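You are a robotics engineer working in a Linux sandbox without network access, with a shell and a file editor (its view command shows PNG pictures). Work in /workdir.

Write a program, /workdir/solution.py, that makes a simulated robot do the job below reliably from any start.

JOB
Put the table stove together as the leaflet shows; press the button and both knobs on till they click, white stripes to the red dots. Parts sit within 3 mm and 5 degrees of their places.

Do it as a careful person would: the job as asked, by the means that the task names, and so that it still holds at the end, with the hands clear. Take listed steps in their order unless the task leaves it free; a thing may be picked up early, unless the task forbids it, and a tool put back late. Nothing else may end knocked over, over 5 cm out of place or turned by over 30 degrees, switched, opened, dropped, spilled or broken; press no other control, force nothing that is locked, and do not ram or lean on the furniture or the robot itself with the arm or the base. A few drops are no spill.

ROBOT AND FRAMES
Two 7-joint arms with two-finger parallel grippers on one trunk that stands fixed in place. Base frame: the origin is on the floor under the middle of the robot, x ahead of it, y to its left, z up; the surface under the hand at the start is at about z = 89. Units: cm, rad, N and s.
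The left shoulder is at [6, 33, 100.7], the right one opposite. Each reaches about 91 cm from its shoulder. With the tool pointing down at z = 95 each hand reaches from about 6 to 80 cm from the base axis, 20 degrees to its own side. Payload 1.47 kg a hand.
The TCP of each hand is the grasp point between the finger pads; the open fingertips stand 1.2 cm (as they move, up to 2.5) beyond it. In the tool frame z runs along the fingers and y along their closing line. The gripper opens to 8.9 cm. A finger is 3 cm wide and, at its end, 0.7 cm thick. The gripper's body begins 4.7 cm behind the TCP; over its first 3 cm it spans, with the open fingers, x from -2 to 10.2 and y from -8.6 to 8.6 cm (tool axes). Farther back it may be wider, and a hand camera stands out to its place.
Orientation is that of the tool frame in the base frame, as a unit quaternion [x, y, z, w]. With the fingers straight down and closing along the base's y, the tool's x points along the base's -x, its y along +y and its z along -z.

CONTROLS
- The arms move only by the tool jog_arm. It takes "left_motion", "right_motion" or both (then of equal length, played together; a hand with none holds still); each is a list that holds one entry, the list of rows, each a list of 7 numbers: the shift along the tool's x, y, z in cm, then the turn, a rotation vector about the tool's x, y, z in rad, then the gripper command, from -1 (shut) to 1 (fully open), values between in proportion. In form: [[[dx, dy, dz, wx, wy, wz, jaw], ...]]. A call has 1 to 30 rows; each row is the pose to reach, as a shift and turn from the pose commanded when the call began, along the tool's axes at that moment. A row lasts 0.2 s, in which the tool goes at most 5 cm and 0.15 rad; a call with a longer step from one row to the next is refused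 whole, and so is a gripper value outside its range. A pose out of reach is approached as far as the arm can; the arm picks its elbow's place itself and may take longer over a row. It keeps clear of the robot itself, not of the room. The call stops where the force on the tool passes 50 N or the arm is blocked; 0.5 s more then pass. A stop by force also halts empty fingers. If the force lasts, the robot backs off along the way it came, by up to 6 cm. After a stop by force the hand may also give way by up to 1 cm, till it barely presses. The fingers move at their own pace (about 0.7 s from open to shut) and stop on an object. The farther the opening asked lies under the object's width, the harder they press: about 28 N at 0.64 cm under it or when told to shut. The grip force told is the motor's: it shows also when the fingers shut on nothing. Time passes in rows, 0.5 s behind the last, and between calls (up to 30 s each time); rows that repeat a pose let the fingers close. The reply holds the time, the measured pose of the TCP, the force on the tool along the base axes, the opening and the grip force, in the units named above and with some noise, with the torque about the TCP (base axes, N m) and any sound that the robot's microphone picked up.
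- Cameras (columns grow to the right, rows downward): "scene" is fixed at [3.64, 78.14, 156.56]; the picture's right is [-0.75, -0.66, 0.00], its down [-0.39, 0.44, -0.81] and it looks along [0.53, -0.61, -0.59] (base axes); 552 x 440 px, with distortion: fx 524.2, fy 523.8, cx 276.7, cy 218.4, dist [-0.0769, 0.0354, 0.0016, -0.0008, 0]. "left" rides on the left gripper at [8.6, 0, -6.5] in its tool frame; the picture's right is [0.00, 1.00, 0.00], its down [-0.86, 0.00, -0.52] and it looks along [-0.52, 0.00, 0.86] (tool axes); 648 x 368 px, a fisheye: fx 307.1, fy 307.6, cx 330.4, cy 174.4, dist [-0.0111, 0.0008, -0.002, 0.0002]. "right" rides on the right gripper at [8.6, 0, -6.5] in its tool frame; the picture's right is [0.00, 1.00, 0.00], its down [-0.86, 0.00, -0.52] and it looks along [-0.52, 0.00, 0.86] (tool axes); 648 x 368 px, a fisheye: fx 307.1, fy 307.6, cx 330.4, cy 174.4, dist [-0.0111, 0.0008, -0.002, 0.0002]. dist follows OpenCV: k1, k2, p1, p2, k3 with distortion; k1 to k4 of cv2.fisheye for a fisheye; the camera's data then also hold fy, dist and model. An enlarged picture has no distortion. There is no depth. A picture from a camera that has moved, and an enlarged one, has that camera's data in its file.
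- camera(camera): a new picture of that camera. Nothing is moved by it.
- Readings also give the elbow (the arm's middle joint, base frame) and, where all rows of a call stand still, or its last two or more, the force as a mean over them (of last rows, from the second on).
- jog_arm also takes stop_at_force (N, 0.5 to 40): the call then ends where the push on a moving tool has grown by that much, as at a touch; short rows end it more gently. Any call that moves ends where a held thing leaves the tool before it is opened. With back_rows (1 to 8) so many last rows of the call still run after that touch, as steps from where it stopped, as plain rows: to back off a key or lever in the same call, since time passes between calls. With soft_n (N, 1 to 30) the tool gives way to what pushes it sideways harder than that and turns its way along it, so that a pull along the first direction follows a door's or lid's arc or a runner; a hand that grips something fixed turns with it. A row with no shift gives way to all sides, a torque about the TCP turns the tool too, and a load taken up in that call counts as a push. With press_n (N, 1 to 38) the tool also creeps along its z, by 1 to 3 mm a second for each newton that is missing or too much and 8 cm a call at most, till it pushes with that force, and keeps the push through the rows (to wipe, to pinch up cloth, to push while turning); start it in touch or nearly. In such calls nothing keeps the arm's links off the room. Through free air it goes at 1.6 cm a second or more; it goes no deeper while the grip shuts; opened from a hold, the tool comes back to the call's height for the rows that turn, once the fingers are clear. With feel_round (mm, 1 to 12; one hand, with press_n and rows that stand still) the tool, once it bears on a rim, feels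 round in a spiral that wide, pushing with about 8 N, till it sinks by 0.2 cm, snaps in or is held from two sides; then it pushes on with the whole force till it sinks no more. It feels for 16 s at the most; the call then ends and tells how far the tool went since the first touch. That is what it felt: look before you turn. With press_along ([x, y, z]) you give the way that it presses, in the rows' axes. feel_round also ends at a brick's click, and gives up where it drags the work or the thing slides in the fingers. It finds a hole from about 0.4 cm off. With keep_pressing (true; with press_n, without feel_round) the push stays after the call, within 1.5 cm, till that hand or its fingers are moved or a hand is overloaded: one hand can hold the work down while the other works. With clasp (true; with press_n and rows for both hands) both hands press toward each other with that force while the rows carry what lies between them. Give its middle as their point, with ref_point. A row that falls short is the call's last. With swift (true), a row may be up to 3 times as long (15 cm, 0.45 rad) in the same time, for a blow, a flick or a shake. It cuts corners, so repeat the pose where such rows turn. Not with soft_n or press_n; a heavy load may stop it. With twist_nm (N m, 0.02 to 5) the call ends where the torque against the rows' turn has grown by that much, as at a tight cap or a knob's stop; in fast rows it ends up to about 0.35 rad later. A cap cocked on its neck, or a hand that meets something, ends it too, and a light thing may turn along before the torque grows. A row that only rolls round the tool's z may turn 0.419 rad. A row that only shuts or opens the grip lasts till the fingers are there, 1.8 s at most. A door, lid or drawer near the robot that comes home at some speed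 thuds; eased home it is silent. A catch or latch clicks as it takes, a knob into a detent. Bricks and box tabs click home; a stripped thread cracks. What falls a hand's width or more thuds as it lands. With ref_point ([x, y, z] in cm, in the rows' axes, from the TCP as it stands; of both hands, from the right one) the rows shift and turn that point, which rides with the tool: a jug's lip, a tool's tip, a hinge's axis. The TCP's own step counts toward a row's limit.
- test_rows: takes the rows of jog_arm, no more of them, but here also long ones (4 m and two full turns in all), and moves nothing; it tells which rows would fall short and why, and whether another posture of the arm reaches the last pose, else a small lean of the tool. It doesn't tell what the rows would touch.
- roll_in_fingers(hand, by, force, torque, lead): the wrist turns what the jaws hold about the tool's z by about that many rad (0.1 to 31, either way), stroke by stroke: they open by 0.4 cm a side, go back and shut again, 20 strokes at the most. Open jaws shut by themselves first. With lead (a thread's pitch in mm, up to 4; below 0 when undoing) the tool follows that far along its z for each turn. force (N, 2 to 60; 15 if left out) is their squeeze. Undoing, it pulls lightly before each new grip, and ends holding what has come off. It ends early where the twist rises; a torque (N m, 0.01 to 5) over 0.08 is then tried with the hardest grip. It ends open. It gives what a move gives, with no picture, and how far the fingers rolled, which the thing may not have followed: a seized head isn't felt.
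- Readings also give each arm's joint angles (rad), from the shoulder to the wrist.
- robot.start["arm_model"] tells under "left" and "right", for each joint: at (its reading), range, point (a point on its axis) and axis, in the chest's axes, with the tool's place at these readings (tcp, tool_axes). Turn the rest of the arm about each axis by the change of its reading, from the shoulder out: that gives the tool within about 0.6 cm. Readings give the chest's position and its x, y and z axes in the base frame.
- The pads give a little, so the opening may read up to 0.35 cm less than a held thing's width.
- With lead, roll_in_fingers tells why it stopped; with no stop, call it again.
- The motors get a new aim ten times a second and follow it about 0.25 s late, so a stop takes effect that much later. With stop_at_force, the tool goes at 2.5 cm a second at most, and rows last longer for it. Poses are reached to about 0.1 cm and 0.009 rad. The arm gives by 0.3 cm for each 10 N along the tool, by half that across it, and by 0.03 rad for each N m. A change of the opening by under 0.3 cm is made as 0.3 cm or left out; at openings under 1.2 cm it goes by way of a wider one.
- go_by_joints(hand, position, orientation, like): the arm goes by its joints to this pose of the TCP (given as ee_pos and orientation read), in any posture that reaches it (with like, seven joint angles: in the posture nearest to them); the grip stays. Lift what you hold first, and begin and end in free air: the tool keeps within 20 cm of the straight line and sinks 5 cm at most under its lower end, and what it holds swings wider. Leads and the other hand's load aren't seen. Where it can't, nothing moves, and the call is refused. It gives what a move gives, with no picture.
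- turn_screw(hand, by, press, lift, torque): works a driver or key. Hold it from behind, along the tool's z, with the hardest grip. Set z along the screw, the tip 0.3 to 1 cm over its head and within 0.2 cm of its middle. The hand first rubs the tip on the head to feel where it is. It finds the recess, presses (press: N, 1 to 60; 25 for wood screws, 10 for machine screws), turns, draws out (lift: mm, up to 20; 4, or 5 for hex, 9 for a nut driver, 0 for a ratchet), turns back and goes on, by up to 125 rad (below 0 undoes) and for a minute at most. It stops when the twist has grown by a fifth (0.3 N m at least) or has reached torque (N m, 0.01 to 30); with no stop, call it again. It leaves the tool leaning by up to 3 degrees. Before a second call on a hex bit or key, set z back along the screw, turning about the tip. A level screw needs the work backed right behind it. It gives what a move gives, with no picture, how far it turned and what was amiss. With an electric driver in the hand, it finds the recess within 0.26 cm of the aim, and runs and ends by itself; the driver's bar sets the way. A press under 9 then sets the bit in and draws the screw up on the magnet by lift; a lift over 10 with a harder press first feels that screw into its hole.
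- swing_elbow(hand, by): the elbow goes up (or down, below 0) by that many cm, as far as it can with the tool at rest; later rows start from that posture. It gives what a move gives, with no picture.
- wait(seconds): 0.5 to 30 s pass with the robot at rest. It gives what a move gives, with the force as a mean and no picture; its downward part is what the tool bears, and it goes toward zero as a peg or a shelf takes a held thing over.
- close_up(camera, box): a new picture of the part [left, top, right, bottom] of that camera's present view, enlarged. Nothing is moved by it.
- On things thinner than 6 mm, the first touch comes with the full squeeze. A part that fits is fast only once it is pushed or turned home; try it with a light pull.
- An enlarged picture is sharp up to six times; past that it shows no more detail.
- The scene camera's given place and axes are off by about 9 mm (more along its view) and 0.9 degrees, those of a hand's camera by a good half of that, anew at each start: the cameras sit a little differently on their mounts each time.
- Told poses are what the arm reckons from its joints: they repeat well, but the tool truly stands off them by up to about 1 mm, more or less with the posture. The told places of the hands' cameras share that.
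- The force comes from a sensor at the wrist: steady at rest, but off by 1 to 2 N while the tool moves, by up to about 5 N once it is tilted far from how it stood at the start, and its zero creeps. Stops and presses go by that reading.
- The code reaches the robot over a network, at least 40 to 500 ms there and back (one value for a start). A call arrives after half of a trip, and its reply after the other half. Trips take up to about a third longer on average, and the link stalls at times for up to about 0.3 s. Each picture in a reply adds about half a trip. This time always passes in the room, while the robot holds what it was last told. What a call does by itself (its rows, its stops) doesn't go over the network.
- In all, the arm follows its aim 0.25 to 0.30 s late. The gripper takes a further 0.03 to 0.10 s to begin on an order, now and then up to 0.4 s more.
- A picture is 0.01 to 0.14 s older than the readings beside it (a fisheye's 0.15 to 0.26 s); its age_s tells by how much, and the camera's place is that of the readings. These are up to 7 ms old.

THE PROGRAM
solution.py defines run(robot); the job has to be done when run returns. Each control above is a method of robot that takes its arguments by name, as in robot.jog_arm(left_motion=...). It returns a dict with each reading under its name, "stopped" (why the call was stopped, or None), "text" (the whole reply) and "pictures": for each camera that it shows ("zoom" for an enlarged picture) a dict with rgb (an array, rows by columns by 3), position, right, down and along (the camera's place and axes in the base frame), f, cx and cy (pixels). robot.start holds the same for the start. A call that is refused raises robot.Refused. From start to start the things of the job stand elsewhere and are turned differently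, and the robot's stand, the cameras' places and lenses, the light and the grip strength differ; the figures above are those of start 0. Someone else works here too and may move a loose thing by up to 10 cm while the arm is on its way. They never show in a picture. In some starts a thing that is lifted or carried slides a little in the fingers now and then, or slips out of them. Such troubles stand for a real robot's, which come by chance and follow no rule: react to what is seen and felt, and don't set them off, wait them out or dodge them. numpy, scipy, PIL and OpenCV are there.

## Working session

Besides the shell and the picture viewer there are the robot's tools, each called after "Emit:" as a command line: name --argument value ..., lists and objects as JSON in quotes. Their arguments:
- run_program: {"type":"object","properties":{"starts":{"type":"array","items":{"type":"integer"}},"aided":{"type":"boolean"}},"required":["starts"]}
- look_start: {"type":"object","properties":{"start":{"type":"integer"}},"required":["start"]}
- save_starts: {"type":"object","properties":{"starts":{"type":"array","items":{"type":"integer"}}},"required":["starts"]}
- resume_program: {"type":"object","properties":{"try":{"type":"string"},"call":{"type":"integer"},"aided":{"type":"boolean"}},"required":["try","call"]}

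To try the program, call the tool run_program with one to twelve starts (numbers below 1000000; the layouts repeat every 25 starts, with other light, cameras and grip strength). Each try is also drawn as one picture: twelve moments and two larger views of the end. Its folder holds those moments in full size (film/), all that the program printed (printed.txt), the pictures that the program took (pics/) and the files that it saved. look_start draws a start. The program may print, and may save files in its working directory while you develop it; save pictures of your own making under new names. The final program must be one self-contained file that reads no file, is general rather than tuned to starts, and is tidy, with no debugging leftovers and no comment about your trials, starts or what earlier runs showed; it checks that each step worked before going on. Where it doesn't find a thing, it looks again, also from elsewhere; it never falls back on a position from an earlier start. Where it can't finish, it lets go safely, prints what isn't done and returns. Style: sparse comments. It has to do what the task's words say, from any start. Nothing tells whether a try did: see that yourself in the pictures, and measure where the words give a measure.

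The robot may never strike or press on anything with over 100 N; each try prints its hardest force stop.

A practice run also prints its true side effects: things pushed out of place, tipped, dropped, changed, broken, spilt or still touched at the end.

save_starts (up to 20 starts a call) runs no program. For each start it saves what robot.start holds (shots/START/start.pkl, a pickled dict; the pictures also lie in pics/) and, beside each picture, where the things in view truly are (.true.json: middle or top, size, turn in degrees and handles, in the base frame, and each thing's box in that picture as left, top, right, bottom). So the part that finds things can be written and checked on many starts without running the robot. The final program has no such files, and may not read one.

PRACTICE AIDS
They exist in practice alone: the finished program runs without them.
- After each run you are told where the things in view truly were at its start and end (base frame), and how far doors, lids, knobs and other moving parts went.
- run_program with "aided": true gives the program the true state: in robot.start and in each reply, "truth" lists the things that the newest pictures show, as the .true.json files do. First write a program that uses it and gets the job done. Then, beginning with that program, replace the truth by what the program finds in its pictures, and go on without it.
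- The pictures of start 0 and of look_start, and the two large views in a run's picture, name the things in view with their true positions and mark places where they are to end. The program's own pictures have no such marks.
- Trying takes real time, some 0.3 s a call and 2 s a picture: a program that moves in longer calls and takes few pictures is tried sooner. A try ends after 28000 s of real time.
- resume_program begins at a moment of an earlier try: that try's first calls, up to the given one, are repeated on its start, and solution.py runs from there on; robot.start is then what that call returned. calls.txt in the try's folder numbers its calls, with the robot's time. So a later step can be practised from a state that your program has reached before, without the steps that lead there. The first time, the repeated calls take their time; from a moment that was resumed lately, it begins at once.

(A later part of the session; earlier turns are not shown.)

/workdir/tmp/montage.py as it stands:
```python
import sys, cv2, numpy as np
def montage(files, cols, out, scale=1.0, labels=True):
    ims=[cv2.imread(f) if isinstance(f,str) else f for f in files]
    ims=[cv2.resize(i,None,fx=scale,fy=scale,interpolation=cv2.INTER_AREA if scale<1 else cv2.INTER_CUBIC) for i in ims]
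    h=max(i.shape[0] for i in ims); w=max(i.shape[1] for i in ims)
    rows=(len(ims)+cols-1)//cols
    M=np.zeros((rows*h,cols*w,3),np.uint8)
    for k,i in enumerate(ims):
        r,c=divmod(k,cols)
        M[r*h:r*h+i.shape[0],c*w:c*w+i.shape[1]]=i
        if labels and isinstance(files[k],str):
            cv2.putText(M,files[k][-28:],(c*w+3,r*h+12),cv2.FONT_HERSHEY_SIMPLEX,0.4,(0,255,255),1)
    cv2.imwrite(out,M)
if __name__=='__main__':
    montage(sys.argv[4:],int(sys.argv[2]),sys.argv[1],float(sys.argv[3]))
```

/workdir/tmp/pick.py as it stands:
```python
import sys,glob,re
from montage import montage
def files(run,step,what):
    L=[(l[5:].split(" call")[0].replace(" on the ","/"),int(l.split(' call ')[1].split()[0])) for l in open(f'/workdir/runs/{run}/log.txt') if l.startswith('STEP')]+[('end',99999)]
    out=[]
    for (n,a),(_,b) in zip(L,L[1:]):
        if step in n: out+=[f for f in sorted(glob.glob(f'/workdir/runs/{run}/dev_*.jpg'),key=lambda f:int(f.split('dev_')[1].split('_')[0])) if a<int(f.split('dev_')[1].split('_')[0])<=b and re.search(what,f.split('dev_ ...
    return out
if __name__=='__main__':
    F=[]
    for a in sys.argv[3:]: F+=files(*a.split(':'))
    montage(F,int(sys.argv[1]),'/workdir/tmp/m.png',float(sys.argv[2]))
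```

Emit:
run_program --starts '[8,10,11,25,26,27,28,29]' --aided true

```text
start 8: the program ran to its end; ended at 512 s after 333 calls; force stops 0; side effects: none; picture: runs/010_start8/film.png
truly, at the start (base frame, cm): table stove middle [65.5, 4.0, 92.6], turned -90.0 degrees; brass mixing tube middle [51.8, 43.8, 90.5], turned -91.0 degrees; large burner crown middle [59.3, 43.0, 90.9], turned -91.0 degrees; large burner lid middle [59.2, 33.4, 90.1], turned -91.0 degrees; stove grate middle [74.5, 36.6, 91.8], turned -134.0 degrees; brass mixing tube middle [47.5, -26.6, 90.1], turned -86.0 degrees; small burner crown middle [61.8, -26.4, 90.9], turned 89.0 degrees; small burner lid middle [59.5, -33.8, 90.1], turned -90.0 degrees; stove grate middle [77.9, -32.6, 91.8], turned -58.0 degrees; stove knob middle [51.7, 32.8, 90.6], turned -91.0 degrees; stove knob middle [52.0, -34.5, 90.6], turned -90.0 degrees; igniter button middle [52.0, -28.7, 90.1], turned -90.0 degrees
truly, at the end (base frame, cm): table stove middle [65.5, 4.0, 92.6], turned -90.0 degrees; large burner crown middle [67.8, 13.8, 96.5], turned -125.0 degrees; large burner lid middle [67.9, 13.8, 98.1], turned -36.0 degrees; stove grate middle [67.8, 13.9, 97.6], turned -180.0 degrees; small burner crown middle [67.8, -5.8, 96.5], turned 29.0 degrees; small burner lid middle [67.8, -5.8, 98.1], turned -60.0 degrees; stove grate middle [67.8, -5.8, 97.6], turned -90.0 degrees; stove knob middle [55.4, 9.4, 96.2], turned -90.0 degrees; stove knob middle [55.4, -1.4, 96.2], turned -90.0 degrees; igniter button middle [55.4, 18.0, 95.8], turned -60.0 degrees; grey stove parts tray middle [65.3, 38.1, 89.5], turned -90.0 degrees; white stove parts tray middle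 [65.5, -29.0, 89.5], turned -90.0 degrees

start 10: the program ran to its end; ended at 656 s after 346 calls; force stops 1, the hardest at 50 N; side effects: none; picture: runs/010_start10/film.png
truly, at the start (base frame, cm): table stove middle [67.2, 8.1, 92.6], turned -93.0 degrees; brass mixing tube middle [51.0, 48.3, 90.5], turned -92.0 degrees; large burner crown middle [58.4, 47.3, 90.9], turned -92.0 degrees; large burner lid middle [64.9, 37.1, 90.1], turned 82.0 degrees; stove grate middle [81.3, 43.1, 91.8], turned 53.0 degrees; brass mixing tube middle [48.0, -11.4, 90.1], turned 60.0 degrees; small burner crown middle [62.6, -20.5, 90.9], turned -146.0 degrees; small burner lid middle [59.0, -32.8, 90.1], turned -85.0 degrees; stove grate middle [78.7, -27.9, 91.8], turned -45.0 degrees; stove knob middle [50.5, 37.3, 90.6], turned -92.0 degrees; stove knob middle [51.6, -34.2, 90.6], turned -85.0 degrees; igniter button middle [51.1, -28.4, 90.1], turned -85.0 degrees
truly, at the end (base frame, cm): table stove middle [67.2, 8.1, 92.6], turned -93.0 degrees; large burner crown middle [70.0, 17.8, 96.5], turned -126.0 degrees; large burner lid middle [70.1, 17.7, 98.1], turned 138.0 degrees; stove grate middle [70.1, 17.8, 97.6], turned -3.0 degrees; stove knob middle [57.4, 14.0, 96.2], turned -93.0 degrees; igniter button middle [57.9, 22.6, 95.8], turned -43.0 degrees; white stove parts tray middle [64.5, -27.5, 89.5], turned -85.0 degrees; grey stove parts tray middle [64.2, 42.2, 89.5], turned -92.0 degrees

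start 11: the program ran to its end; ended at 549 s after 317 calls; force stops 0; side effects: none; picture: runs/010_start11/film.png
truly, at the start (base frame, cm): table stove middle [62.3, 9.1, 92.6], turned -97.0 degrees; brass mixing tube middle [45.7, 49.6, 90.5], turned -94.0 degrees; large burner crown middle [53.1, 48.4, 90.9], turned -94.0 degrees; large burner lid middle [53.2, 40.3, 90.1], turned 167.0 degrees; stove grate middle [69.4, 45.9, 91.8], turned 45.0 degrees; brass mixing tube middle [46.6, -18.4, 90.5], turned 26.0 degrees; small burner crown middle [53.3, -21.4, 90.9], turned 81.0 degrees; small burner lid middle [53.0, -28.9, 90.1], turned -91.0 degrees; stove grate middle [73.9, -27.0, 91.8], turned -107.0 degrees; stove knob middle [45.0, 38.6, 90.6], turned -94.0 degrees; stove knob middle [45.5, -29.5, 90.6], turned -91.0 degrees; igniter button middle [45.6, -23.7, 90.1], turned -91.0 degrees; white stove parts tray middle [59.1, -24.3, 89.5], turned -91.0 degrees
truly, at the end (base frame, cm): table stove middle [62.2, 9.1, 92.6], turned -97.0 degrees; large burner crown middle [65.7, 18.6, 96.5], turned -146.0 degrees; large burner lid middle [65.7, 18.6, 98.1], turned 145.0 degrees; stove grate middle [65.7, 18.6, 97.6], turned -7.0 degrees; small burner crown middle [63.4, -0.9, 96.5], turned -1.0 degrees; small burner lid middle [63.4, -0.8, 98.1], turned -68.0 degrees; stove grate middle [63.4, -0.8, 97.6], turned -96.0 degrees; stove knob middle [52.8, 15.7, 96.2], turned -96.0 degrees; stove knob middle [51.6, 5.0, 96.2], turned -97.0 degrees; igniter button middle [53.8, 24.2, 95.8], turned -22.0 degrees; grey stove parts tray middle [58.8, 43.2, 89.5], turned -94.0 degrees; white stove parts tray middle [59.1, -24.3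, 89.5], turned -91.0 degrees; window handle middle [35.6, -59.9, 142.7], turned to 0.0 degrees (shut 0.0, open 90.0)
truly, parts that move: window handle turns from 0 (shut) to 90 (open) degrees: 0 at the start, 0 to 0 on the way, 0 at the end

start 25: the program ran to its end; ended at 565 s after 348 calls; force stops 0; side effects: none; picture: runs/010_start25/film.png
truly, at the start (base frame, cm): table stove middle [54.3, 8.6, 92.6], turned -91.0 degrees; brass mixing tube middle [44.4, 46.5, 90.5], turned -90.0 degrees; large burner crown middle [51.9, 45.7, 90.9], turned -90.0 degrees; large burner lid middle [55.1, 36.6, 90.1], turned 111.0 degrees; stove grate middle [72.0, 43.6, 91.8], turned 166.0 degrees; brass mixing tube middle [40.3, -19.3, 90.5], turned -174.0 degrees; small burner crown middle [49.5, -19.2, 90.9], turned -90.0 degrees; small burner lid middle [49.5, -28.8, 90.1], turned -90.0 degrees; stove grate middle [69.9, -26.5, 91.8], turned -159.0 degrees; stove knob middle [44.4, 35.5, 90.6], turned -90.0 degrees; stove knob middle [42.0, -29.5, 90.6], turned -90.0 degrees; igniter button middle [42.0, -23.7, 90.1], turned -90.0 degrees; white stove parts tray middle [55.5, -24.0, 89.5], turned -90.0 degrees
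truly, at the end (base frame, cm): table stove middle [54.3, 8.6, 92.6], turned -91.0 degrees; large burner crown middle [56.8, 18.3, 96.5], turned -121.0 degrees; large burner lid middle [56.9, 18.3, 98.1], turned 170.0 degrees; stove grate middle [56.8, 18.4, 97.6], turned 179.0 degrees; small burner crown middle [56.4, -1.2, 96.5], turned -91.0 degrees; small burner lid middle [56.5, -1.2, 98.1], turned -61.0 degrees; stove grate middle [56.5, -1.2, 97.6], turned 179.0 degrees; stove knob middle [44.3, 14.2, 96.2], turned -91.0 degrees; stove knob middle [44.1, 3.4, 96.2], turned -91.0 degrees; igniter button middle [44.5, 22.8, 95.8], turned -75.0 degrees; white stove parts tray middle [55.5, -24.0, 89.5], turned -90.0 degrees; grey stove parts tray middle [57.9, 40.9, 89.5], turned -90.0 degrees

start 26: the program ran to its end; ended at 557 s after 343 calls; force stops 0; side effects: none; picture: runs/010_start26/film.png
truly, at the start (base frame, cm): table stove middle [63.9, 9.0, 92.6], turned -86.0 degrees; brass mixing tube middle [52.1, 49.2, 90.5], turned -95.0 degrees; large burner crown middle [59.6, 47.9, 90.9], turned -95.0 degrees; large burner lid middle [58.8, 38.3, 90.1], turned -95.0 degrees; stove grate middle [75.8, 45.1, 91.8], turned -23.0 degrees; brass mixing tube middle [52.8, -19.2, 90.5], turned 106.0 degrees; small burner crown middle [57.9, -20.9, 90.9], turned -84.0 degrees; small burner lid middle [58.9, -30.5, 90.1], turned -84.0 degrees; stove grate middle [82.0, -26.3, 91.8], turned 74.0 degrees; stove knob middle [51.3, 38.2, 90.6], turned -95.0 degrees; stove knob middle [51.5, -31.9, 90.6], turned -84.0 degrees; igniter button middle [50.9, -26.2, 90.1], turned -84.0 degrees; white stove parts tray middle [64.3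, -25.1, 89.5], turned -84.0 degrees
truly, at the end (base frame, cm): table stove middle [63.9, 9.0, 92.6], turned -86.0 degrees; large burner crown middle [65.5, 19.0, 96.5], turned -120.0 degrees; large burner lid middle [65.5, 19.0, 98.1], turned -61.0 degrees; stove grate middle [65.5, 19.1, 97.6], turned 4.0 degrees; stove grate middle [66.9, -0.6, 97.6], turned 94.0 degrees; stove knob middle [53.4, 13.7, 96.2], turned -86.0 degrees; stove knob middle [54.2, 2.9, 96.2], turned -86.0 degrees; igniter button middle [52.8, 22.3, 95.8], turned -65.0 degrees; white stove parts tray middle [64.3, -25.1, 89.5], turned -84.0 degrees; grey stove parts tray middle [65.2, 42.6, 89.5], turned -95.0 degrees

start 27: the program ran to its end; ended at 539 s after 347 calls; force stops 0; side effects: none; picture: runs/010_start27/film.png
truly, at the start (base frame, cm): table stove middle [58.0, 9.5, 92.6], turned -94.0 degrees; brass mixing tube middle [40.8, 49.6, 90.5], turned -92.0 degrees; large burner crown middle [48.3, 48.6, 90.9], turned -92.0 degrees; large burner lid middle [49.4, 40.3, 90.1], turned 70.0 degrees; stove grate middle [68.3, 40.1, 91.8], turned -96.0 degrees; brass mixing tube middle [43.1, -18.9, 90.5], turned -88.0 degrees; small burner crown middle [49.2, -18.7, 90.9], turned -17.0 degrees; small burner lid middle [50.9, -28.9, 90.1], turned -88.0 degrees; stove grate middle [69.5, -24.6, 91.8], turned 136.0 degrees; stove knob middle [40.4, 38.6, 90.6], turned -92.0 degrees; stove knob middle [43.5, -29.9, 90.6], turned -88.0 degrees; igniter button middle [43.3, -24.1, 90.1], turned -88.0 degrees; grey stove parts tray middle [54.1, 43.6, 89.5], turned -92.0 degrees; white stove parts tray middle [56.8, -23.9, 89.5], turned -88.0 degrees
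truly, at the end (base frame, cm): table stove middle [58.0, 9.5, 92.6], turned -94.0 degrees; large burner crown middle [61.1, 19.1, 96.5], turned -157.0 degrees; large burner lid middle [61.1, 19.1, 98.1], turned 36.0 degrees; stove grate middle [61.1, 19.1, 97.6], turned -94.0 degrees; small burner crown middle [59.5, -0.4, 96.5], turned 84.0 degrees; small burner lid middle [59.5, -0.5, 98.1], turned -62.0 degrees; stove grate middle [59.5, -0.5, 97.6], turned 86.0 degrees; stove knob middle [48.3, 15.6, 96.2], turned -94.0 degrees; stove knob middle [47.5, 4.9, 96.2], turned -94.0 degrees; igniter button middle [49.0, 24.2, 95.8], turned -108.0 degrees; grey stove parts tray middle [54.1, 43.6, 89.5], turned -92.0 degrees; white stove parts tray middle [56.8, -23.9, 89.5], turned -88.0 degrees

start 28: the program ran to its end; ended at 758 s after 407 calls; force stops 0; side effects: none; picture: runs/010_start28/film.png
truly, at the start (base frame, cm): table stove middle [60.7, -6.5, 92.6], turned -90.0 degrees; brass mixing tube middle [46.5, 33.1, 90.5], turned -87.0 degrees; large burner crown middle [54.1, 32.9, 90.9], turned -87.0 degrees; large burner lid middle [55.9, 23.4, 90.1], turned 133.0 degrees; stove grate middle [71.6, 26.4, 91.8], turned 74.0 degrees; brass mixing tube middle [49.9, -34.3, 90.5], turned -70.0 degrees; small burner crown middle [58.5, -37.0, 90.9], turned -85.0 degrees; small burner lid middle [56.7, -46.4, 90.1], turned -85.0 degrees; stove grate middle [70.2, -40.4, 92.0], turned -85.0 degrees; stove knob middle [47.2, 22.2, 90.6], turned -87.0 degrees; stove knob middle [49.3, -47.8, 90.6], turned -85.0 degrees; igniter button middle [48.8, -42.1, 90.1], turned -85.0 degrees; grey stove parts tray middle [60.3, 28.4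, 89.5], turned -87.0 degrees
truly, at the end (base frame, cm): table stove middle [60.7, -6.5, 92.6], turned -90.0 degrees; large burner crown middle [63.1, 3.3, 96.5], turned -117.0 degrees; large burner lid middle [63.1, 3.3, 98.1], turned 178.0 degrees; stove grate middle [63.0, 3.3, 97.6], turned 90.0 degrees; small burner lid middle [63.1, -16.3, 98.1], turned -58.0 degrees; stove grate middle [63.1, -16.3, 97.6], turned -90.0 degrees; stove knob middle [50.6, -1.1, 96.2], turned -90.0 degrees; stove knob middle [50.6, -11.9, 96.2], turned -90.0 degrees; igniter button middle [50.6, 7.5, 95.8], turned -55.0 degrees; grey stove parts tray middle [60.3, 28.4, 89.5], turned -87.0 degrees; white stove parts tray middle [62.3, -41.2, 89.5], turned -85.0 degrees

start 29: the program ran to its end; ended at 496 s after 329 calls; force stops 0; side effects: none; picture: runs/010_start29/film.png
truly, at the start (base frame, cm): table stove middle [61.7, 9.6, 92.6], turned -95.0 degrees; brass mixing tube middle [54.7, 49.2, 90.5], turned -91.0 degrees; large burner crown middle [62.2, 48.3, 90.9], turned -91.0 degrees; large burner lid middle [61.9, 38.7, 90.1], turned -91.0 degrees; stove grate middle [78.6, 43.0, 92.0], turned -21.0 degrees; brass mixing tube middle [52.9, -18.8, 90.5], turned -91.0 degrees; small burner crown middle [58.4, -17.9, 90.9], turned 1.0 degrees; small burner lid middle [60.3, -29.1, 90.1], turned -91.0 degrees; stove grate middle [82.5, -25.7, 91.8], turned -45.0 degrees; stove knob middle [54.4, 38.2, 90.6], turned -91.0 degrees; stove knob middle [52.8, -29.8, 90.6], turned -91.0 degrees; igniter button middle [52.9, -24.0, 90.1], turned -91.0 degrees
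truly, at the end (base frame, cm): table stove middle [61.7, 9.6, 92.6], turned -95.0 degrees; large burner crown middle [64.9, 19.2, 96.5], turned -127.0 degrees; large burner lid middle [64.8, 19.1, 98.1], turned -67.0 degrees; stove grate middle [64.8, 19.2, 97.6], turned -5.0 degrees; small burner crown middle [63.1, -0.4, 96.5], turned -79.0 degrees; small burner lid middle [63.2, -0.4, 98.1], turned -65.0 degrees; stove grate middle [63.2, -0.4, 97.6], turned -95.0 degrees; stove knob middle [52.1, 15.9, 96.2], turned -95.0 degrees; stove knob middle [51.2, 5.1, 96.2], turned -95.0 degrees; igniter button middle [52.9, 24.4, 95.8], turned -65.0 degrees; white stove parts tray middle [66.4, -24.4, 89.5], turned -91.0 degrees; grey stove parts tray middle [68.1, 43.4, 89.5], turned -91.0 degrees
```

```bash
cd /workdir; python3 tmp/rep.py runs/010_*
```

```text
== runs/010_start10
    | calib right [-0.106  0.312  0.301 -0.003  0.012 -0.001] [69.435  7.945 94.987  0.     0.    -0.058] [0.99, 0.99, 0.99, 0.99] rms [0.8 0.4 0.7 1. ]
   tube/right | survey tube:0.90(48.0,-11.2,89.3) button:0.73(51.1,-28.2,89.4) small crown:0.72(62.6,-20.5,89.3) small lid:0.63(39.3,1.6,89.3) grate:0.52(78.7,-27.8,89.3)
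   small crown/right | examine 0.2 [ 62.44 -19.95  89.41]
   small crown/right | survey small lid:1.00(59.0,-32.9,89.3) grate:0.92(78.7,-27.8,89.2) button:0.89(51.0,-28.6,89.3) knob:0.75(51.5,-34.4,89.3) knob:0.73(62.7,-21.3,89.3) small crown:0.49(96.1,-6.6,89.3)
   small crown/right | survey small lid:1.00(59.0,-32.9,89.3) grate:0.93(78.7,-27.8,89.2) button:0.78(51.0,-28.6,89.3) knob:0.69(62.7,-21.4,89.3) small lid:0.59(51.0,-33.7,89.3) small lid:0.50(97.9,-6.3,89.3)
   small crown/right | survey small crown:0.75(62.6,-20.5,89.3) button:0.73(51.1,-28.2,89.4) small lid:0.64(39.3,1.6,89.3) grate:0.53(78.7,-27.8,89.3)
   small crown/right | examine 0.17 [ 62.31 -20.08  89.37]
   small crown/right | survey small crown:0.75(62.6,-20.6,89.3) small lid:0.67(39.4,1.6,89.3) button:0.67(51.1,-28.2,89.4) grate:0.52(78.7,-27.8,89.4)
   small crown/right | examine 0.16 [ 62.3  -20.11  89.36]
   small crown/right | survey small crown:0.79(62.6,-20.6,89.3) small lid:0.63(39.4,1.6,89.3) grate:0.51(78.7,-27.8,89.4) small crown:0.48(61.3,-17.9,89.3)
   small crown/right | examine 0.14 [ 62.24 -19.77  89.17]
   small crown/right | survey small lid:1.00(59.0,-32.8,89.3) knob:1.00(51.5,-34.2,89.3) grate:1.00(78.6,-27.8,89.1) button:0.84(51.0,-28.3,89.3) small crown:0.78(62.6,-20.5,89.3)
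   small crown/right | examine 0.17 [ 62.73 -20.07  89.41]
   small crown/right | survey small lid:1.00(59.0,-32.8,89.3) grate:1.00(78.7,-27.8,89.1) knob:1.00(51.5,-34.1,89.3) button:0.84(51.0,-28.3,89.3) small crown:0.81(62.6,-20.5,89.3)
   knob/right | lowered [0.024 0.013 0.491] F [-0.7 -0.1  0.1] w 1.19
   knob/right | 315 jog_arm ['heard: snap', 'stops so far: 1, the hardest at 50 N', 'stopped in row 4 (right hand): the force on the tool passed its limit at 50 N (the readings are from after the stop); the commanded pose is now the measured one'
   knob/right | 316 jog_arm ['stops so far: 1, the hardest at 50 N']
   knob/right | 317 jog_arm ['stops so far: 1, the hardest at 50 N']
   knob/right | 318 jog_arm ['stops so far: 1, the hardest at 50 N']
   button/left | 320 jog_arm ['stops so far: 1, the hardest at 50 N']
   button/left | 321 jog_arm ['stops so far: 1, the hardest at 50 N']
   button/left | 323 jog_arm ['stops so far: 1, the hardest at 50 N']
   button/left | 325 jog_arm ['stops so far: 1, the hardest at 50 N']
   button/left | 326 jog_arm ['stops so far: 1, the hardest at 50 N']
   button/left | 327 jog_arm ['stops so far: 1, the hardest at 50 N']
   button/left | 329 jog_arm ['stops so far: 1, the hardest at 50 N']
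   button/left | 330 jog_arm ['stops so far: 1, the hardest at 50 N']
   button/left | 331 jog_arm ['stops so far: 1, the hardest at 50 N']
   button/left | 332 jog_arm ['stops so far: 1, the hardest at 50 N']
   button/left | 334 jog_arm ['stops so far: 1, the hardest at 50 N']
   button/left | 335 jog_arm ['stops so far: 1, the hardest at 50 N']
   button/left | 338 jog_arm ['stops so far: 1, the hardest at 50 N']
   button/left | 339 jog_arm ['stops so far: 1, the hardest at 50 N']
   button/left | 340 jog_arm ['heard: snap', 'stops so far: 1, the hardest at 50 N']
   button/left | 341 jog_arm ['stops so far: 1, the hardest at 50 N']
   button/left | 342 jog_arm ['stops so far: 1, the hardest at 50 N']
   button/left | 343 jog_arm ['stops so far: 1, the hardest at 50 N']
   button/left | 345 jog_arm ['stops so far: 1, the hardest at 50 N']
   button/left | 346 jog_arm ['stops so far: 1, the hardest at 50 N']
   button/left | END calls 346 cpu 30.4 elbow -41.39
== runs/010_start11
   tube/left | lowered [ 0.025 -0.029  0.968] F [-0.2  0.6 -0.9] w 2.19
   tube/left | 51 jog_arm ['the left tool went since the first touch: [-0.2, 0.08, 0.0]']
   tube/left | felt [-0.178  0.088  0.017] F [ 6.  -0.8  5.6] w 2.19
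   knob/right | held 0.57 0.57 [ 0.     0.062 -0.003  0.001  0.006  0.003] w 1.19 TRUE d=[ 0.023 -0.017  0.008] yaw -1.0 tilt 0
   button/left | END calls 317 cpu 20.0 elbow -41.6
== runs/010_start25
   small crown/right | examine 0.16 [ 49.23 -18.59  89.36]
   small crown/right | survey small lid:1.00(49.5,-28.8,89.3) button:1.00(42.0,-23.7,89.3) knob:0.97(42.0,-29.5,89.3) grate:0.91(69.8,-26.5,89.2) small crown:0.83(49.5,-19.2,89.3)
   small crown/right | examine 0.17 [ 49.48 -18.57  89.31]
   small crown/right | survey small lid:1.00(49.5,-28.8,89.3) knob:0.97(42.0,-29.5,89.3) grate:0.91(69.8,-26.5,89.2) button:0.89(42.1,-23.8,89.3) small crown:0.82(49.5,-19.2,89.3)
   small crown/right | survey button:1.00(42.1,-23.9,89.3) small crown:0.98(49.6,-19.2,89.3) small lid:0.72(29.6,2.2,89.3) small crown:0.58(49.1,-26.9,89.3) grate:0.58(69.9,-26.5,89.3) small crown:0.49(41.9,-26.5,89.3) small crown:0.48(48.3,-15.9,89.3)
   small crown/right | examine 0.16 [ 49.44 -18.58  89.31]
   small crown/right | survey button:1.00(42.1,-23.9,89.3) small crown:0.96(49.6,-19.3,89.3) small lid:0.71(29.7,2.1,89.3) small crown:0.57(49.1,-26.9,89.3) grate:0.55(69.9,-26.5,89.3) small crown:0.49(41.9,-26.6,89.3)
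   small crown/right | examine 0.16 [ 49.49 -19.8   89.15]
   small crown/right | survey button:1.00(42.1,-23.9,89.3) small crown:0.99(49.6,-19.3,89.3) small lid:0.78(29.6,2.1,89.3) small crown:0.57(49.1,-26.9,89.3) grate:0.56(69.9,-26.5,89.3) small crown:0.54(48.5,-15.8,89.3) small crown:0.47(41.9,-26.5,89.3)
   small crown/right | examine 0.29 [ 49.68 -28.8   88.83]
   small crown/right | survey knob:1.00(42.0,-29.5,89.3) grate:1.00(69.9,-26.5,89.1) small lid:0.98(49.5,-28.8,89.3) button:0.95(42.0,-23.7,89.3) small crown:0.87(49.5,-19.2,89.3) button:0.55(33.3,-26.3,89.3)
   small crown/right | examine 0.14 [ 49.61 -18.71  89.43]
   small crown/right | survey small lid:1.00(49.5,-28.8,89.3) knob:1.00(42.0,-29.5,89.3) grate:0.99(69.9,-26.5,89.1) button:0.95(42.0,-23.7,89.3) small crown:0.89(49.5,-19.2,89.3) button:0.54(33.2,-26.3,89.3) large lid:0.49(32.4,-20.5,89.3)
   button/left | END calls 348 cpu 29.3 elbow -41.91
== runs/010_start26
   small lid/right | survey button:1.00(50.8,-26.5,89.3) small lid:0.65(38.9,0.9,89.3)
   small lid/right | examine 0.05 [37.35  1.08 89.27]
   small lid/right | survey button:0.94(50.8,-26.6,89.3) small lid:0.66(38.9,0.9,89.3)
   small lid/right | examine 0.06 [37.26  0.84 89.23]
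   small lid/right | survey button:1.00(50.8,-26.5,89.3) small lid:0.65(39.0,0.9,89.3)
   small lid/right | survey knob:1.00(51.3,-32.0,89.3) grate:0.99(81.8,-26.4,89.1) button:0.89(50.6,-26.1,89.3) small lid:0.83(58.8,-30.5,89.2)
   knob/left | lowered [-0.003 -0.014  0.575] F [ 0.2 -0.2 -0.3] w 1.2
   knob/left | 270 jog_arm ['the left tool went since the first touch: [-0.12, -0.04, -0.44]', 'stopped in row 8 (left hand): it sank and bears again, or is held from two sides; the commanded pose is now the measured one']
   knob/left | felt [-0.039 -0.055  0.135] F [ 0.7 -0.3  1.7] w 1.2
   knob/right | examine 0.0 None
   knob/right | survey button:0.94(50.7,-26.4,89.3)
   knob/right | survey button:1.00(50.8,-26.6,89.3) knob:0.51(55.5,-28.6,89.3) button:0.51(33.8,4.7,89.3) button:0.50(33.8,-3.4,89.3) knob:0.48(61.4,-7.6,95.0)
   button/left | END calls 343 cpu 24.5 elbow -40.68
== runs/010_start27
   small crown/right | survey grate:0.98(69.4,-24.5,89.1) button:0.95(43.2,-24.1,89.3) small lid:0.86(50.9,-28.9,89.3) small crown:0.75(49.0,-18.7,89.3) small lid:0.62(88.1,-3.7,89.3) small crown:0.59(84.8,-3.9,89.2) knob:0.49(43.7,-29.1,89.3)
   small crown/right | examine 0.17 [ 48.99 -19.37  89.28]
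   small crown/right | survey grate:0.98(69.4,-24.5,89.2) button:0.95(43.1,-24.1,89.3) small lid:0.91(50.9,-29.0,89.3) small crown:0.64(84.8,-3.9,89.2) small lid:0.62(49.1,-18.6,89.3) small lid:0.62(88.1,-3.8,89.3) knob:0.49(43.6,-29.2,89.3) large lid:0
   small crown/right | survey button:1.00(43.2,-24.4,89.3) grate:0.94(69.5,-24.6,89.2) small crown:0.94(49.2,-18.7,89.3) small lid:0.73(32.1,3.6,89.3) small crown:0.50(48.4,-14.8,89.3) large lid:0.46(24.7,-24.7,89.3)
   small crown/right | examine 0.18 [ 49.37 -18.15  89.47]
   small crown/right | survey button:1.00(43.2,-24.4,89.3) grate:0.94(69.5,-24.6,89.2) small crown:0.92(49.2,-18.8,89.3) small lid:0.55(32.1,3.7,89.3) small crown:0.50(48.6,-14.7,89.3) knob:0.49(48.6,-10.6,95.0) small lid:0.45(21.8,-25.4,89.3)
   knob/right | survey button:1.00(43.3,-24.4,89.3) knob:0.51(33.2,1.5,89.3) knob:0.49(62.5,-8.5,95.0)
   knob/right | examine 0.16 [32.29 -0.36 89.29]
   knob/right | survey button:1.00(43.2,-24.4,89.3) knob:0.59(62.5,-8.5,95.0) knob:0.50(33.1,1.5,89.3)
   knob/right | examine 0.0 None
   knob/right | survey button:1.00(43.2,-24.4,89.2) knob:0.64(62.4,-8.5,95.0) knob:0.62(33.0,1.6,89.3)
   knob/right | examine 0.16 [32.28 -0.36 89.3 ]
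   knob/right | survey knob:0.98(43.3,-29.8,89.3) button:0.89(43.1,-23.9,89.3) knob:0.48(32.0,-33.6,89.3) button:0.46(33.9,-25.8,89.3)
   button/left | END calls 347 cpu 27.4 elbow -41.89
== runs/010_start28
   small crown/right | examine 0.16 [ 58.69 -36.57  89.37]
   small crown/right | survey small lid:1.00(56.8,-46.4,89.3) button:0.94(48.8,-42.1,89.3) grate:0.92(70.3,-40.3,89.4) small crown:0.83(58.5,-37.0,89.3) small lid:0.82(90.6,-31.6,89.3) small crown:0.47(88.0,-30.9,89.3)
   small crown/right | examine 0.17 [ 58.71 -36.57  89.37]
   small crown/right | survey button:1.00(48.7,-42.1,89.3) grate:0.92(70.2,-40.3,89.4) small lid:0.86(56.7,-46.4,89.3) small lid:0.86(90.6,-31.6,89.3) small crown:0.78(58.4,-37.0,89.3) knob:0.49(49.6,-47.1,89.3) small crown:0.48(88.0,-30.8,89.3)
   small crown/right | survey button:1.00(48.8,-42.3,89.3) small crown:0.76(58.5,-37.1,89.3) small lid:0.64(36.0,-11.1,89.3) button:0.55(32.0,-15.0,89.3) small crown:0.47(57.7,-34.1,89.3) button:0.47(32.1,-5.5,89.3)
   small crown/right | small crown on the right: the fingers met something
   small crown/right | TROUBLE at call 132 [ 58.58 -37.03  93.65] w 5.88
   small crown/right | large burner crown [63.1, 3.3, 96.5] -117.0 0
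   small crown/right | small burner crown [58.5, -37.0, 90.9] -85.0 0
   small crown/right | large burner crown [63.1, 3.3, 96.5] -117.0 0
   small crown/right | small burner crown [58.5, -37.0, 90.9] -85.0 0
   small crown/right | survey small lid:1.00(56.7,-46.4,89.3) grate:0.92(70.2,-40.3,89.4) button:0.83(48.7,-42.1,89.3) small lid:0.82(90.6,-31.6,89.3) small crown:0.74(58.5,-37.0,89.3) knob:0.50(49.6,-47.2,89.3)
   small crown/right | examine 0.16 [ 58.68 -36.57  89.34]
   small crown/right | survey small lid:0.99(56.7,-46.4,89.3) button:0.94(48.7,-42.1,89.3) grate:0.91(70.3,-40.3,89.4) small lid:0.82(90.6,-31.7,89.3) small crown:0.81(58.5,-37.0,89.3) knob:0.46(49.5,-47.3,89.3)
   small crown/right | examine 0.17 [ 58.71 -36.56  89.38]
   small crown/right | survey small lid:1.00(56.7,-46.4,89.3) button:1.00(48.8,-42.1,89.3) grate:0.92(70.3,-40.3,89.4) small lid:0.82(90.6,-31.6,89.3) small crown:0.74(58.4,-36.9,89.3) small lid:0.46(48.7,-47.3,89.3)
   small crown/right | survey button:1.00(48.9,-42.3,89.3) small crown:0.78(58.6,-37.0,89.3) small lid:0.65(36.1,-11.1,89.3) small crown:0.47(57.7,-34.1,89.3)
   small crown/right | gripped right w 4.44 F 27.1 turn 0.08 lean 0.00 gap 0.0
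   grate/right | held 0.64 0.64 [ 0.006 -0.045 -0.061  0.002  0.012  0.007] w 0.6 TRUE d=[ 0.129 -0.07   0.212] yaw 0.0 tilt 4
   grate/right | held 0.42 0.42 [ 0.118 -0.222 -0.017 -0.003  0.011  0.027] w 0.6 TRUE d=[ 0.249 -0.144  0.179] yaw -1.0 tilt 1
   grate/right | grate on the right: the part does not keep still in the fingers
   grate/right | TROUBLE at call 280 [ 58.48 -16.83 103.12] w 0.6Traceback (most recent call last):
  File "/workdir/tmp/rep.py", line 19, in <module>
    elif w[0]=='stove': show=float(w[1])<0.8 or abs(V[0][:3]).max()>0.2
                             ~~~~~^^^^^^
ValueError: could not convert string to float: 'grate'
```

```bash
cd /workdir/tmp && sed -i "s/elif w\[0\]=='stove': show/elif w[0]=='stove' and w[1][0].isdigit(): show/" rep.py && python3 pick.py 4 0.6 "010_start25:small crown:examine" "010_start10:small crown:examine.jpg" && python3 rep.py ../runs/010_start28 | tail -30 | cut -c1-200;  python3 rep.py ../runs/010_start29 ../runs/010_start8 | cut -c1-200
```

```text
   small crown/right | survey button:1.00(48.7,-42.1,89.3) grate:0.92(70.2,-40.3,89.4) small lid:0.86(56.7,-46.4,89.3) small lid:0.86(90.6,-31.6,89.3) small crown:0.78(58.4,-37.0,89.3) knob:0.49(49.6,
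   small crown/right | survey button:1.00(48.8,-42.3,89.3) small crown:0.76(58.5,-37.1,89.3) small lid:0.64(36.0,-11.1,89.3) button:0.55(32.0,-15.0,89.3) small crown:0.47(57.7,-34.1,89.3) button:0.47(
   small crown/right | small crown on the right: the fingers met something
   small crown/right | TROUBLE at call 132 [ 58.58 -37.03  93.65] w 5.88
   small crown/right | large burner crown [63.1, 3.3, 96.5] -117.0 0
   small crown/right | small burner crown [58.5, -37.0, 90.9] -85.0 0
   small crown/right | large burner crown [63.1, 3.3, 96.5] -117.0 0
   small crown/right | small burner crown [58.5, -37.0, 90.9] -85.0 0
   small crown/right | survey small lid:1.00(56.7,-46.4,89.3) grate:0.92(70.2,-40.3,89.4) button:0.83(48.7,-42.1,89.3) small lid:0.82(90.6,-31.6,89.3) small crown:0.74(58.5,-37.0,89.3) knob:0.50(49.6,
   small crown/right | examine 0.16 [ 58.68 -36.57  89.34]
   small crown/right | survey small lid:0.99(56.7,-46.4,89.3) button:0.94(48.7,-42.1,89.3) grate:0.91(70.3,-40.3,89.4) small lid:0.82(90.6,-31.7,89.3) small crown:0.81(58.5,-37.0,89.3) knob:0.46(49.5,
   small crown/right | examine 0.17 [ 58.71 -36.56  89.38]
   small crown/right | survey small lid:1.00(56.7,-46.4,89.3) button:1.00(48.8,-42.1,89.3) grate:0.92(70.3,-40.3,89.4) small lid:0.82(90.6,-31.6,89.3) small crown:0.74(58.4,-36.9,89.3) small lid:0.46(
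   small crown/right | survey button:1.00(48.9,-42.3,89.3) small crown:0.78(58.6,-37.0,89.3) small lid:0.65(36.1,-11.1,89.3) small crown:0.47(57.7,-34.1,89.3)
   small crown/right | gripped right w 4.44 F 27.1 turn 0.08 lean 0.00 gap 0.0
   grate/right | held 0.64 0.64 [ 0.006 -0.045 -0.061  0.002  0.012  0.007] w 0.6 TRUE d=[ 0.129 -0.07   0.212] yaw 0.0 tilt 4
   grate/right | held 0.42 0.42 [ 0.118 -0.222 -0.017 -0.003  0.011  0.027] w 0.6 TRUE d=[ 0.249 -0.144  0.179] yaw -1.0 tilt 1
   grate/right | grate on the right: the part does not keep still in the fingers
   grate/right | TROUBLE at call 280 [ 58.48 -16.83 103.12] w 0.6
   grate/right | stove grate [63.0, 3.3, 97.6] 90.0 0
   grate/right | stove grate [63.4, -17.0, 99.5] -92.0 1
   grate/right | stove grate [63.0, 3.3, 97.6] 90.0 0
   grate/right | stove grate [63.4, -17.0, 99.5] -92.0 1
   grate/right | 287 jog_arm ['heard: thud']
   grate/right | survey grate:0.96(70.2,-42.0,89.3) button:0.94(48.7,-42.1,89.2) knob:0.55(92.0,-31.6,89.3)
   knob/right | survey button:0.94(48.8,-42.2,89.3) knob:0.65(91.9,-31.5,89.3) knob:0.54(49.6,-47.3,89.3)
   knob/right | survey button:1.00(48.8,-42.2,89.3) knob:0.60(49.6,-47.2,89.3) knob:0.59(91.9,-31.5,89.3)
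   knob/right | survey button:1.00(48.9,-42.3,89.3)
   knob/right | survey knob:1.00(49.3,-47.8,89.3) button:0.75(48.9,-42.0,89.3)
   button/left | END calls 407 cpu 32.9 elbow -43.81
== ../runs/010_start29
   tube/left | held 0.72 0.97 [ 0.109 -0.086  0.199  0.007 -0.002  0.   ] w 2.36 TRUE d=[-0.005  0.114  0.015] yaw -1.0 tilt 1
   tube/right | tube on the right: the fingers met something
   tube/right | TROUBLE at call 68 [ 53.01 -18.7   93.95] w 3.84
   tube/right | brass mixing tube [64.9, 19.2, 96.1] -126.0 0
   tube/right | brass mixing tube [52.9, -18.8, 90.5] -91.0 0
   tube/right | brass mixing tube [64.9, 19.2, 96.1] -126.0 0
   tube/right | brass mixing tube [52.9, -18.8, 90.5] -91.0 0
   tube/right | survey small lid:1.00(60.2,-29.1,89.3) grate:0.99(82.4,-25.5,89.2) button:0.95(52.8,-23.9,89.3) knob:0.85(58.8,-18.5,89.3) tube:0.70(52.8,-18.9,89.3) small lid:0.47(89.9,-23.7,89.3)
   large crown/left | examine 0.57 [62.16 48.2  89.43]
   large crown/left | stove 1.0 0.29 [ 0.002 -0.209  0.049 -0.    -0.    -0.003]
   large lid/left | ELBOW 149 [6.1, -43.7, 128.49] [45.9, -30.61, 111.8]
   small lid/right | stove 1.0 0.35 [ 0.086  0.203 -0.073 -0.    -0.     0.003]
   grate/right | examined 0.53 [ 82.503 -25.462  89.101  -0.005   0.001   0.793] TRUE d=[-0.001 -0.251  0.099] yaw 45.0 tilt 2
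   knob/left | lowered [ 0.014 -0.028  0.592] F [-0.4 -0.1 -0.3] w 1.2
   knob/left | 271 jog_arm ['the left tool went since the first touch: [-0.11, -0.01, -0.12]', 'heard: snap', 'stopped in row 8 (left hand): it sank and bears again, or is held from two sides; the com
   knob/left | felt [-0.033 -0.012  0.023] F [ 1.6 -0.5  0. ] w 1.2
   button/left | END calls 329 cpu 20.1 elbow -43.7
== ../runs/010_start8
   large lid/left | 144 jog_arm ['stopped in row 7 (left hand): the held thing left the tool; the commanded pose is now the measured one']
   large lid/left | large lid on the left: the left hand stopped short: stopped in row 7 (left hand): the held thing left the tool; the commanded pose is now the measured one
   large lid/left | TROUBLE at call 144 [ 59.15  33.35 101.71] w 0.0
   large lid/left | large burner lid [57.7, 30.7, 90.2] -82.0 1
   large lid/left | small burner lid [59.5, -33.8, 90.1] -90.0 0
   large lid/left | large burner lid [57.7, 30.7, 90.2] -82.0 1
   large lid/left | small burner lid [59.5, -33.8, 90.1] -90.0 0
   large lid/left | survey grate:1.00(74.5,36.6,89.2) knob:0.90(51.7,32.7,89.3) large lid:0.84(57.7,30.7,89.3) small lid:0.46(82.4,37.5,89.3)
   large lid/left | examine 0.5 [57.64 30.68 89.42]
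   small lid/right | check 0.46 [ 0.009  0.079 -0.089  0.025 -0.028 -0.   ] TRUE d=[-0.006  0.049 -0.035] yaw 30.0 tilt 0
   knob/left | examined 0.85 [51.628 32.74  89.371  0.     0.    -0.002] TRUE d=[0.172 0.06  0.024] yaw -1.0 tilt 0
   knob/right | lowered [0.001 0.004 0.553] F [-0.4  0.2  0.5] w 1.2
   knob/right | 300 jog_arm ['the right tool went since the first touch: [-0.09, -0.1, 0.04]', 'stopped in row 8 (right hand): it sank and bears again, or is held from two sides; the commanded pose is
   knob/right | felt [-0.01  -0.01   0.114] F [-0.5  0.1  2.2] w 1.2
   button/left | END calls 333 cpu 20.9 elbow -41.21
```

View /workdir/tmp/m.png

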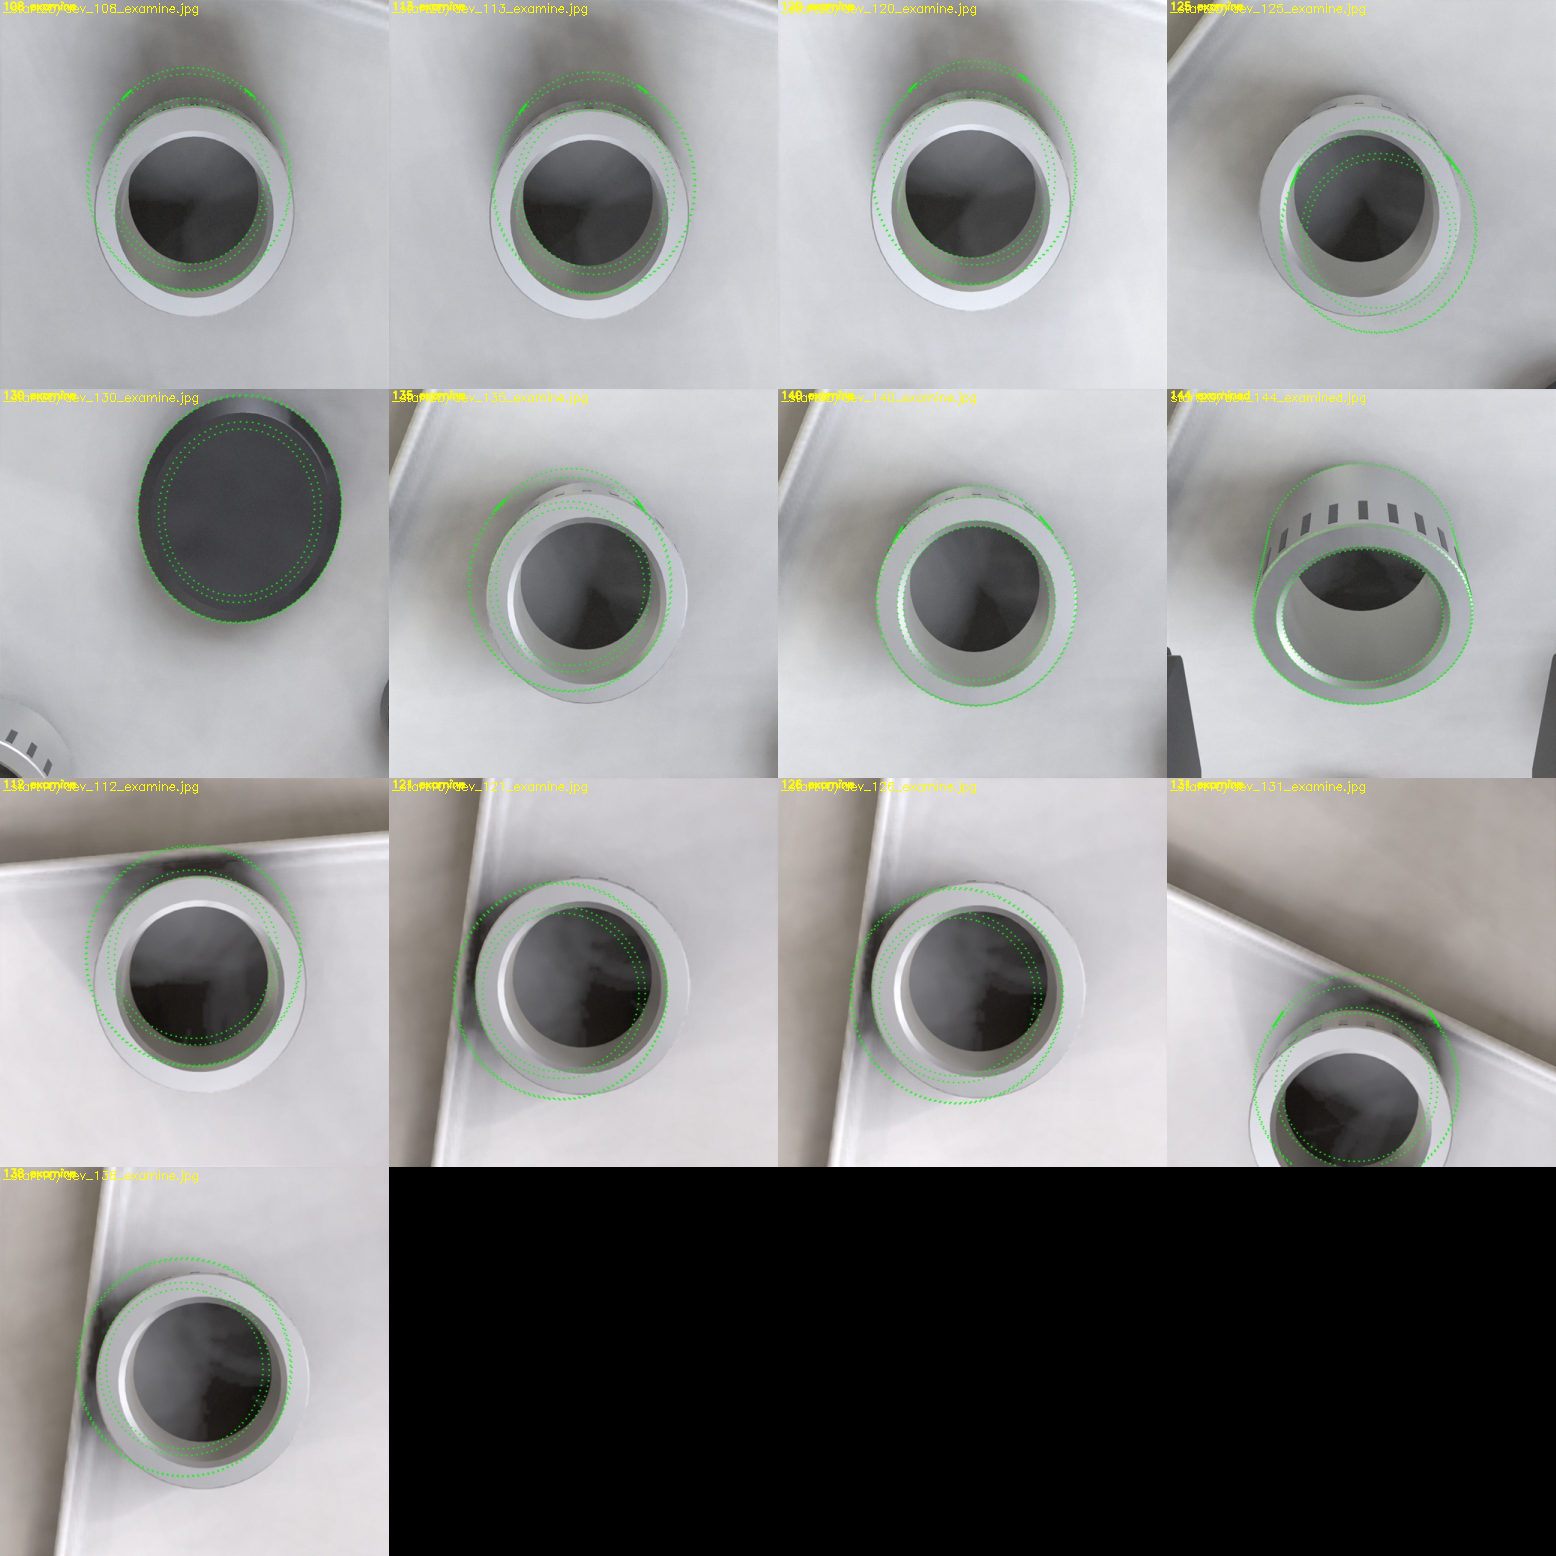

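```bash
cd /workdir/tmp && python3 - <<'E'
from pick import *
F=files('010_start26','small lid/right','survey')[:2]+files('010_start26','knob/right','survey')[:1]+files('010_start27','knob/right','survey')[:2]+files('010_start28','knob/right','survey')[:1]
montage(F,2,'/workdir/tmp/m.png',0.62)
E
grep -n -B8 -A3 "fingers met" ../runs/010_start2[89]/log.txt | cut -c1-260 | cut -d/ -f4-; ls ../runs/010_start28/pics | head -5; du -sh ../runs
```

```text
log.txt-39- survey small lid:1.00(56.8,-46.4,89.3) button:0.94(48.8,-42.1,89.3) grate:0.92(70.3,-40.3,89.4) small crown:0.83(58.5,-37.0,89.3) small lid:0.82(90.6,-31.6,89.3) small crown:0.47(88.0,-30.9,89.3)
log.txt-40- examine 0.17 [ 58.71 -36.57  89.37]
log.txt-41- survey button:1.00(48.7,-42.1,89.3) grate:0.92(70.2,-40.3,89.4) small lid:0.86(56.7,-46.4,89.3) small lid:0.86(90.6,-31.6,89.3) small crown:0.78(58.4,-37.0,89.3) knob:0.49(49.6,-47.1,89.3) small crown:0.48(88.0,-30.8,89.3)
log.txt-42- survey button:1.00(48.8,-42.3,89.3) small crown:0.76(58.5,-37.1,89.3) small lid:0.64(36.0,-11.1,89.3) button:0.55(32.0,-15.0,89.3) small crown:0.47(57.7,-34.1,89.3) button:0.47(32.1,-5.5,89.3)
log.txt-43- examine 0.68 [ 58.51 -37.03  89.4 ]
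log.txt-44- examine 0.72 [ 58.54 -37.03  89.42]
log.txt-45- examined 0.87 [ 58.519 -37.024  89.4     0.      0.      0.   ] TRUE d=[-0.019  0.024  0.   ] yaw 5.0 tilt 0
log.txt-46-     132 jog_arm ['TOUCH']
log.txt:47:small crown on the right: the fingers met something
log.txt-48-TROUBLE at call 132 [ 58.58 -37.03  93.65] w 5.88
log.txt-49-       large burner crown [63.1, 3.3, 96.5] -117.0 0
log.txt-50-       small burner crown [58.5, -37.0, 90.9] -85.0 0
--
log.txt-12- lowered [0.027 0.004 0.041] F [-0.9  0.1  3.2] w 2.36
log.txt-13- check 0.82 [-0.028 -0.009 -0.027 -0.    -0.002 -0.   ] TRUE d=[ 0.116  0.106 -0.029] yaw -36.0 tilt 0
log.txt-14-STEP tube on the right call 56 t 88.7
log.txt-15- survey small lid:1.00(60.2,-29.1,89.3) grate:0.99(82.4,-25.5,89.2) button:0.95(52.7,-23.9,89.3) tube:0.70(52.8,-18.9,89.3) knob:0.65(52.7,-29.7,89.4) knob:0.61(58.6,-18.6,89.3)
log.txt-16- examine 0.81 [ 52.89 -18.69  89.35]
log.txt-17- examine 0.97 [ 52.92 -18.68  89.41]
log.txt-18- examined 0.96 [ 52.909 -18.685  89.405   0.      0.      0.   ] TRUE d=[-0.009 -0.115 -0.005] yaw -1.0 tilt 0
log.txt-19-     68 jog_arm ['TOUCH']
log.txt:20:tube on the right: the fingers met something
log.txt-21-TROUBLE at call 68 [ 53.01 -18.7   93.95] w 3.84
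log.txt-22-       brass mixing tube [64.9, 19.2, 96.1] -126.0 0
log.txt-23-       brass mixing tube [52.9, -18.8, 90.5] -91.0 0
000_left.json
000_left.png
000_right.json
000_right.png
000_scene.json
1.2G	../runs
```

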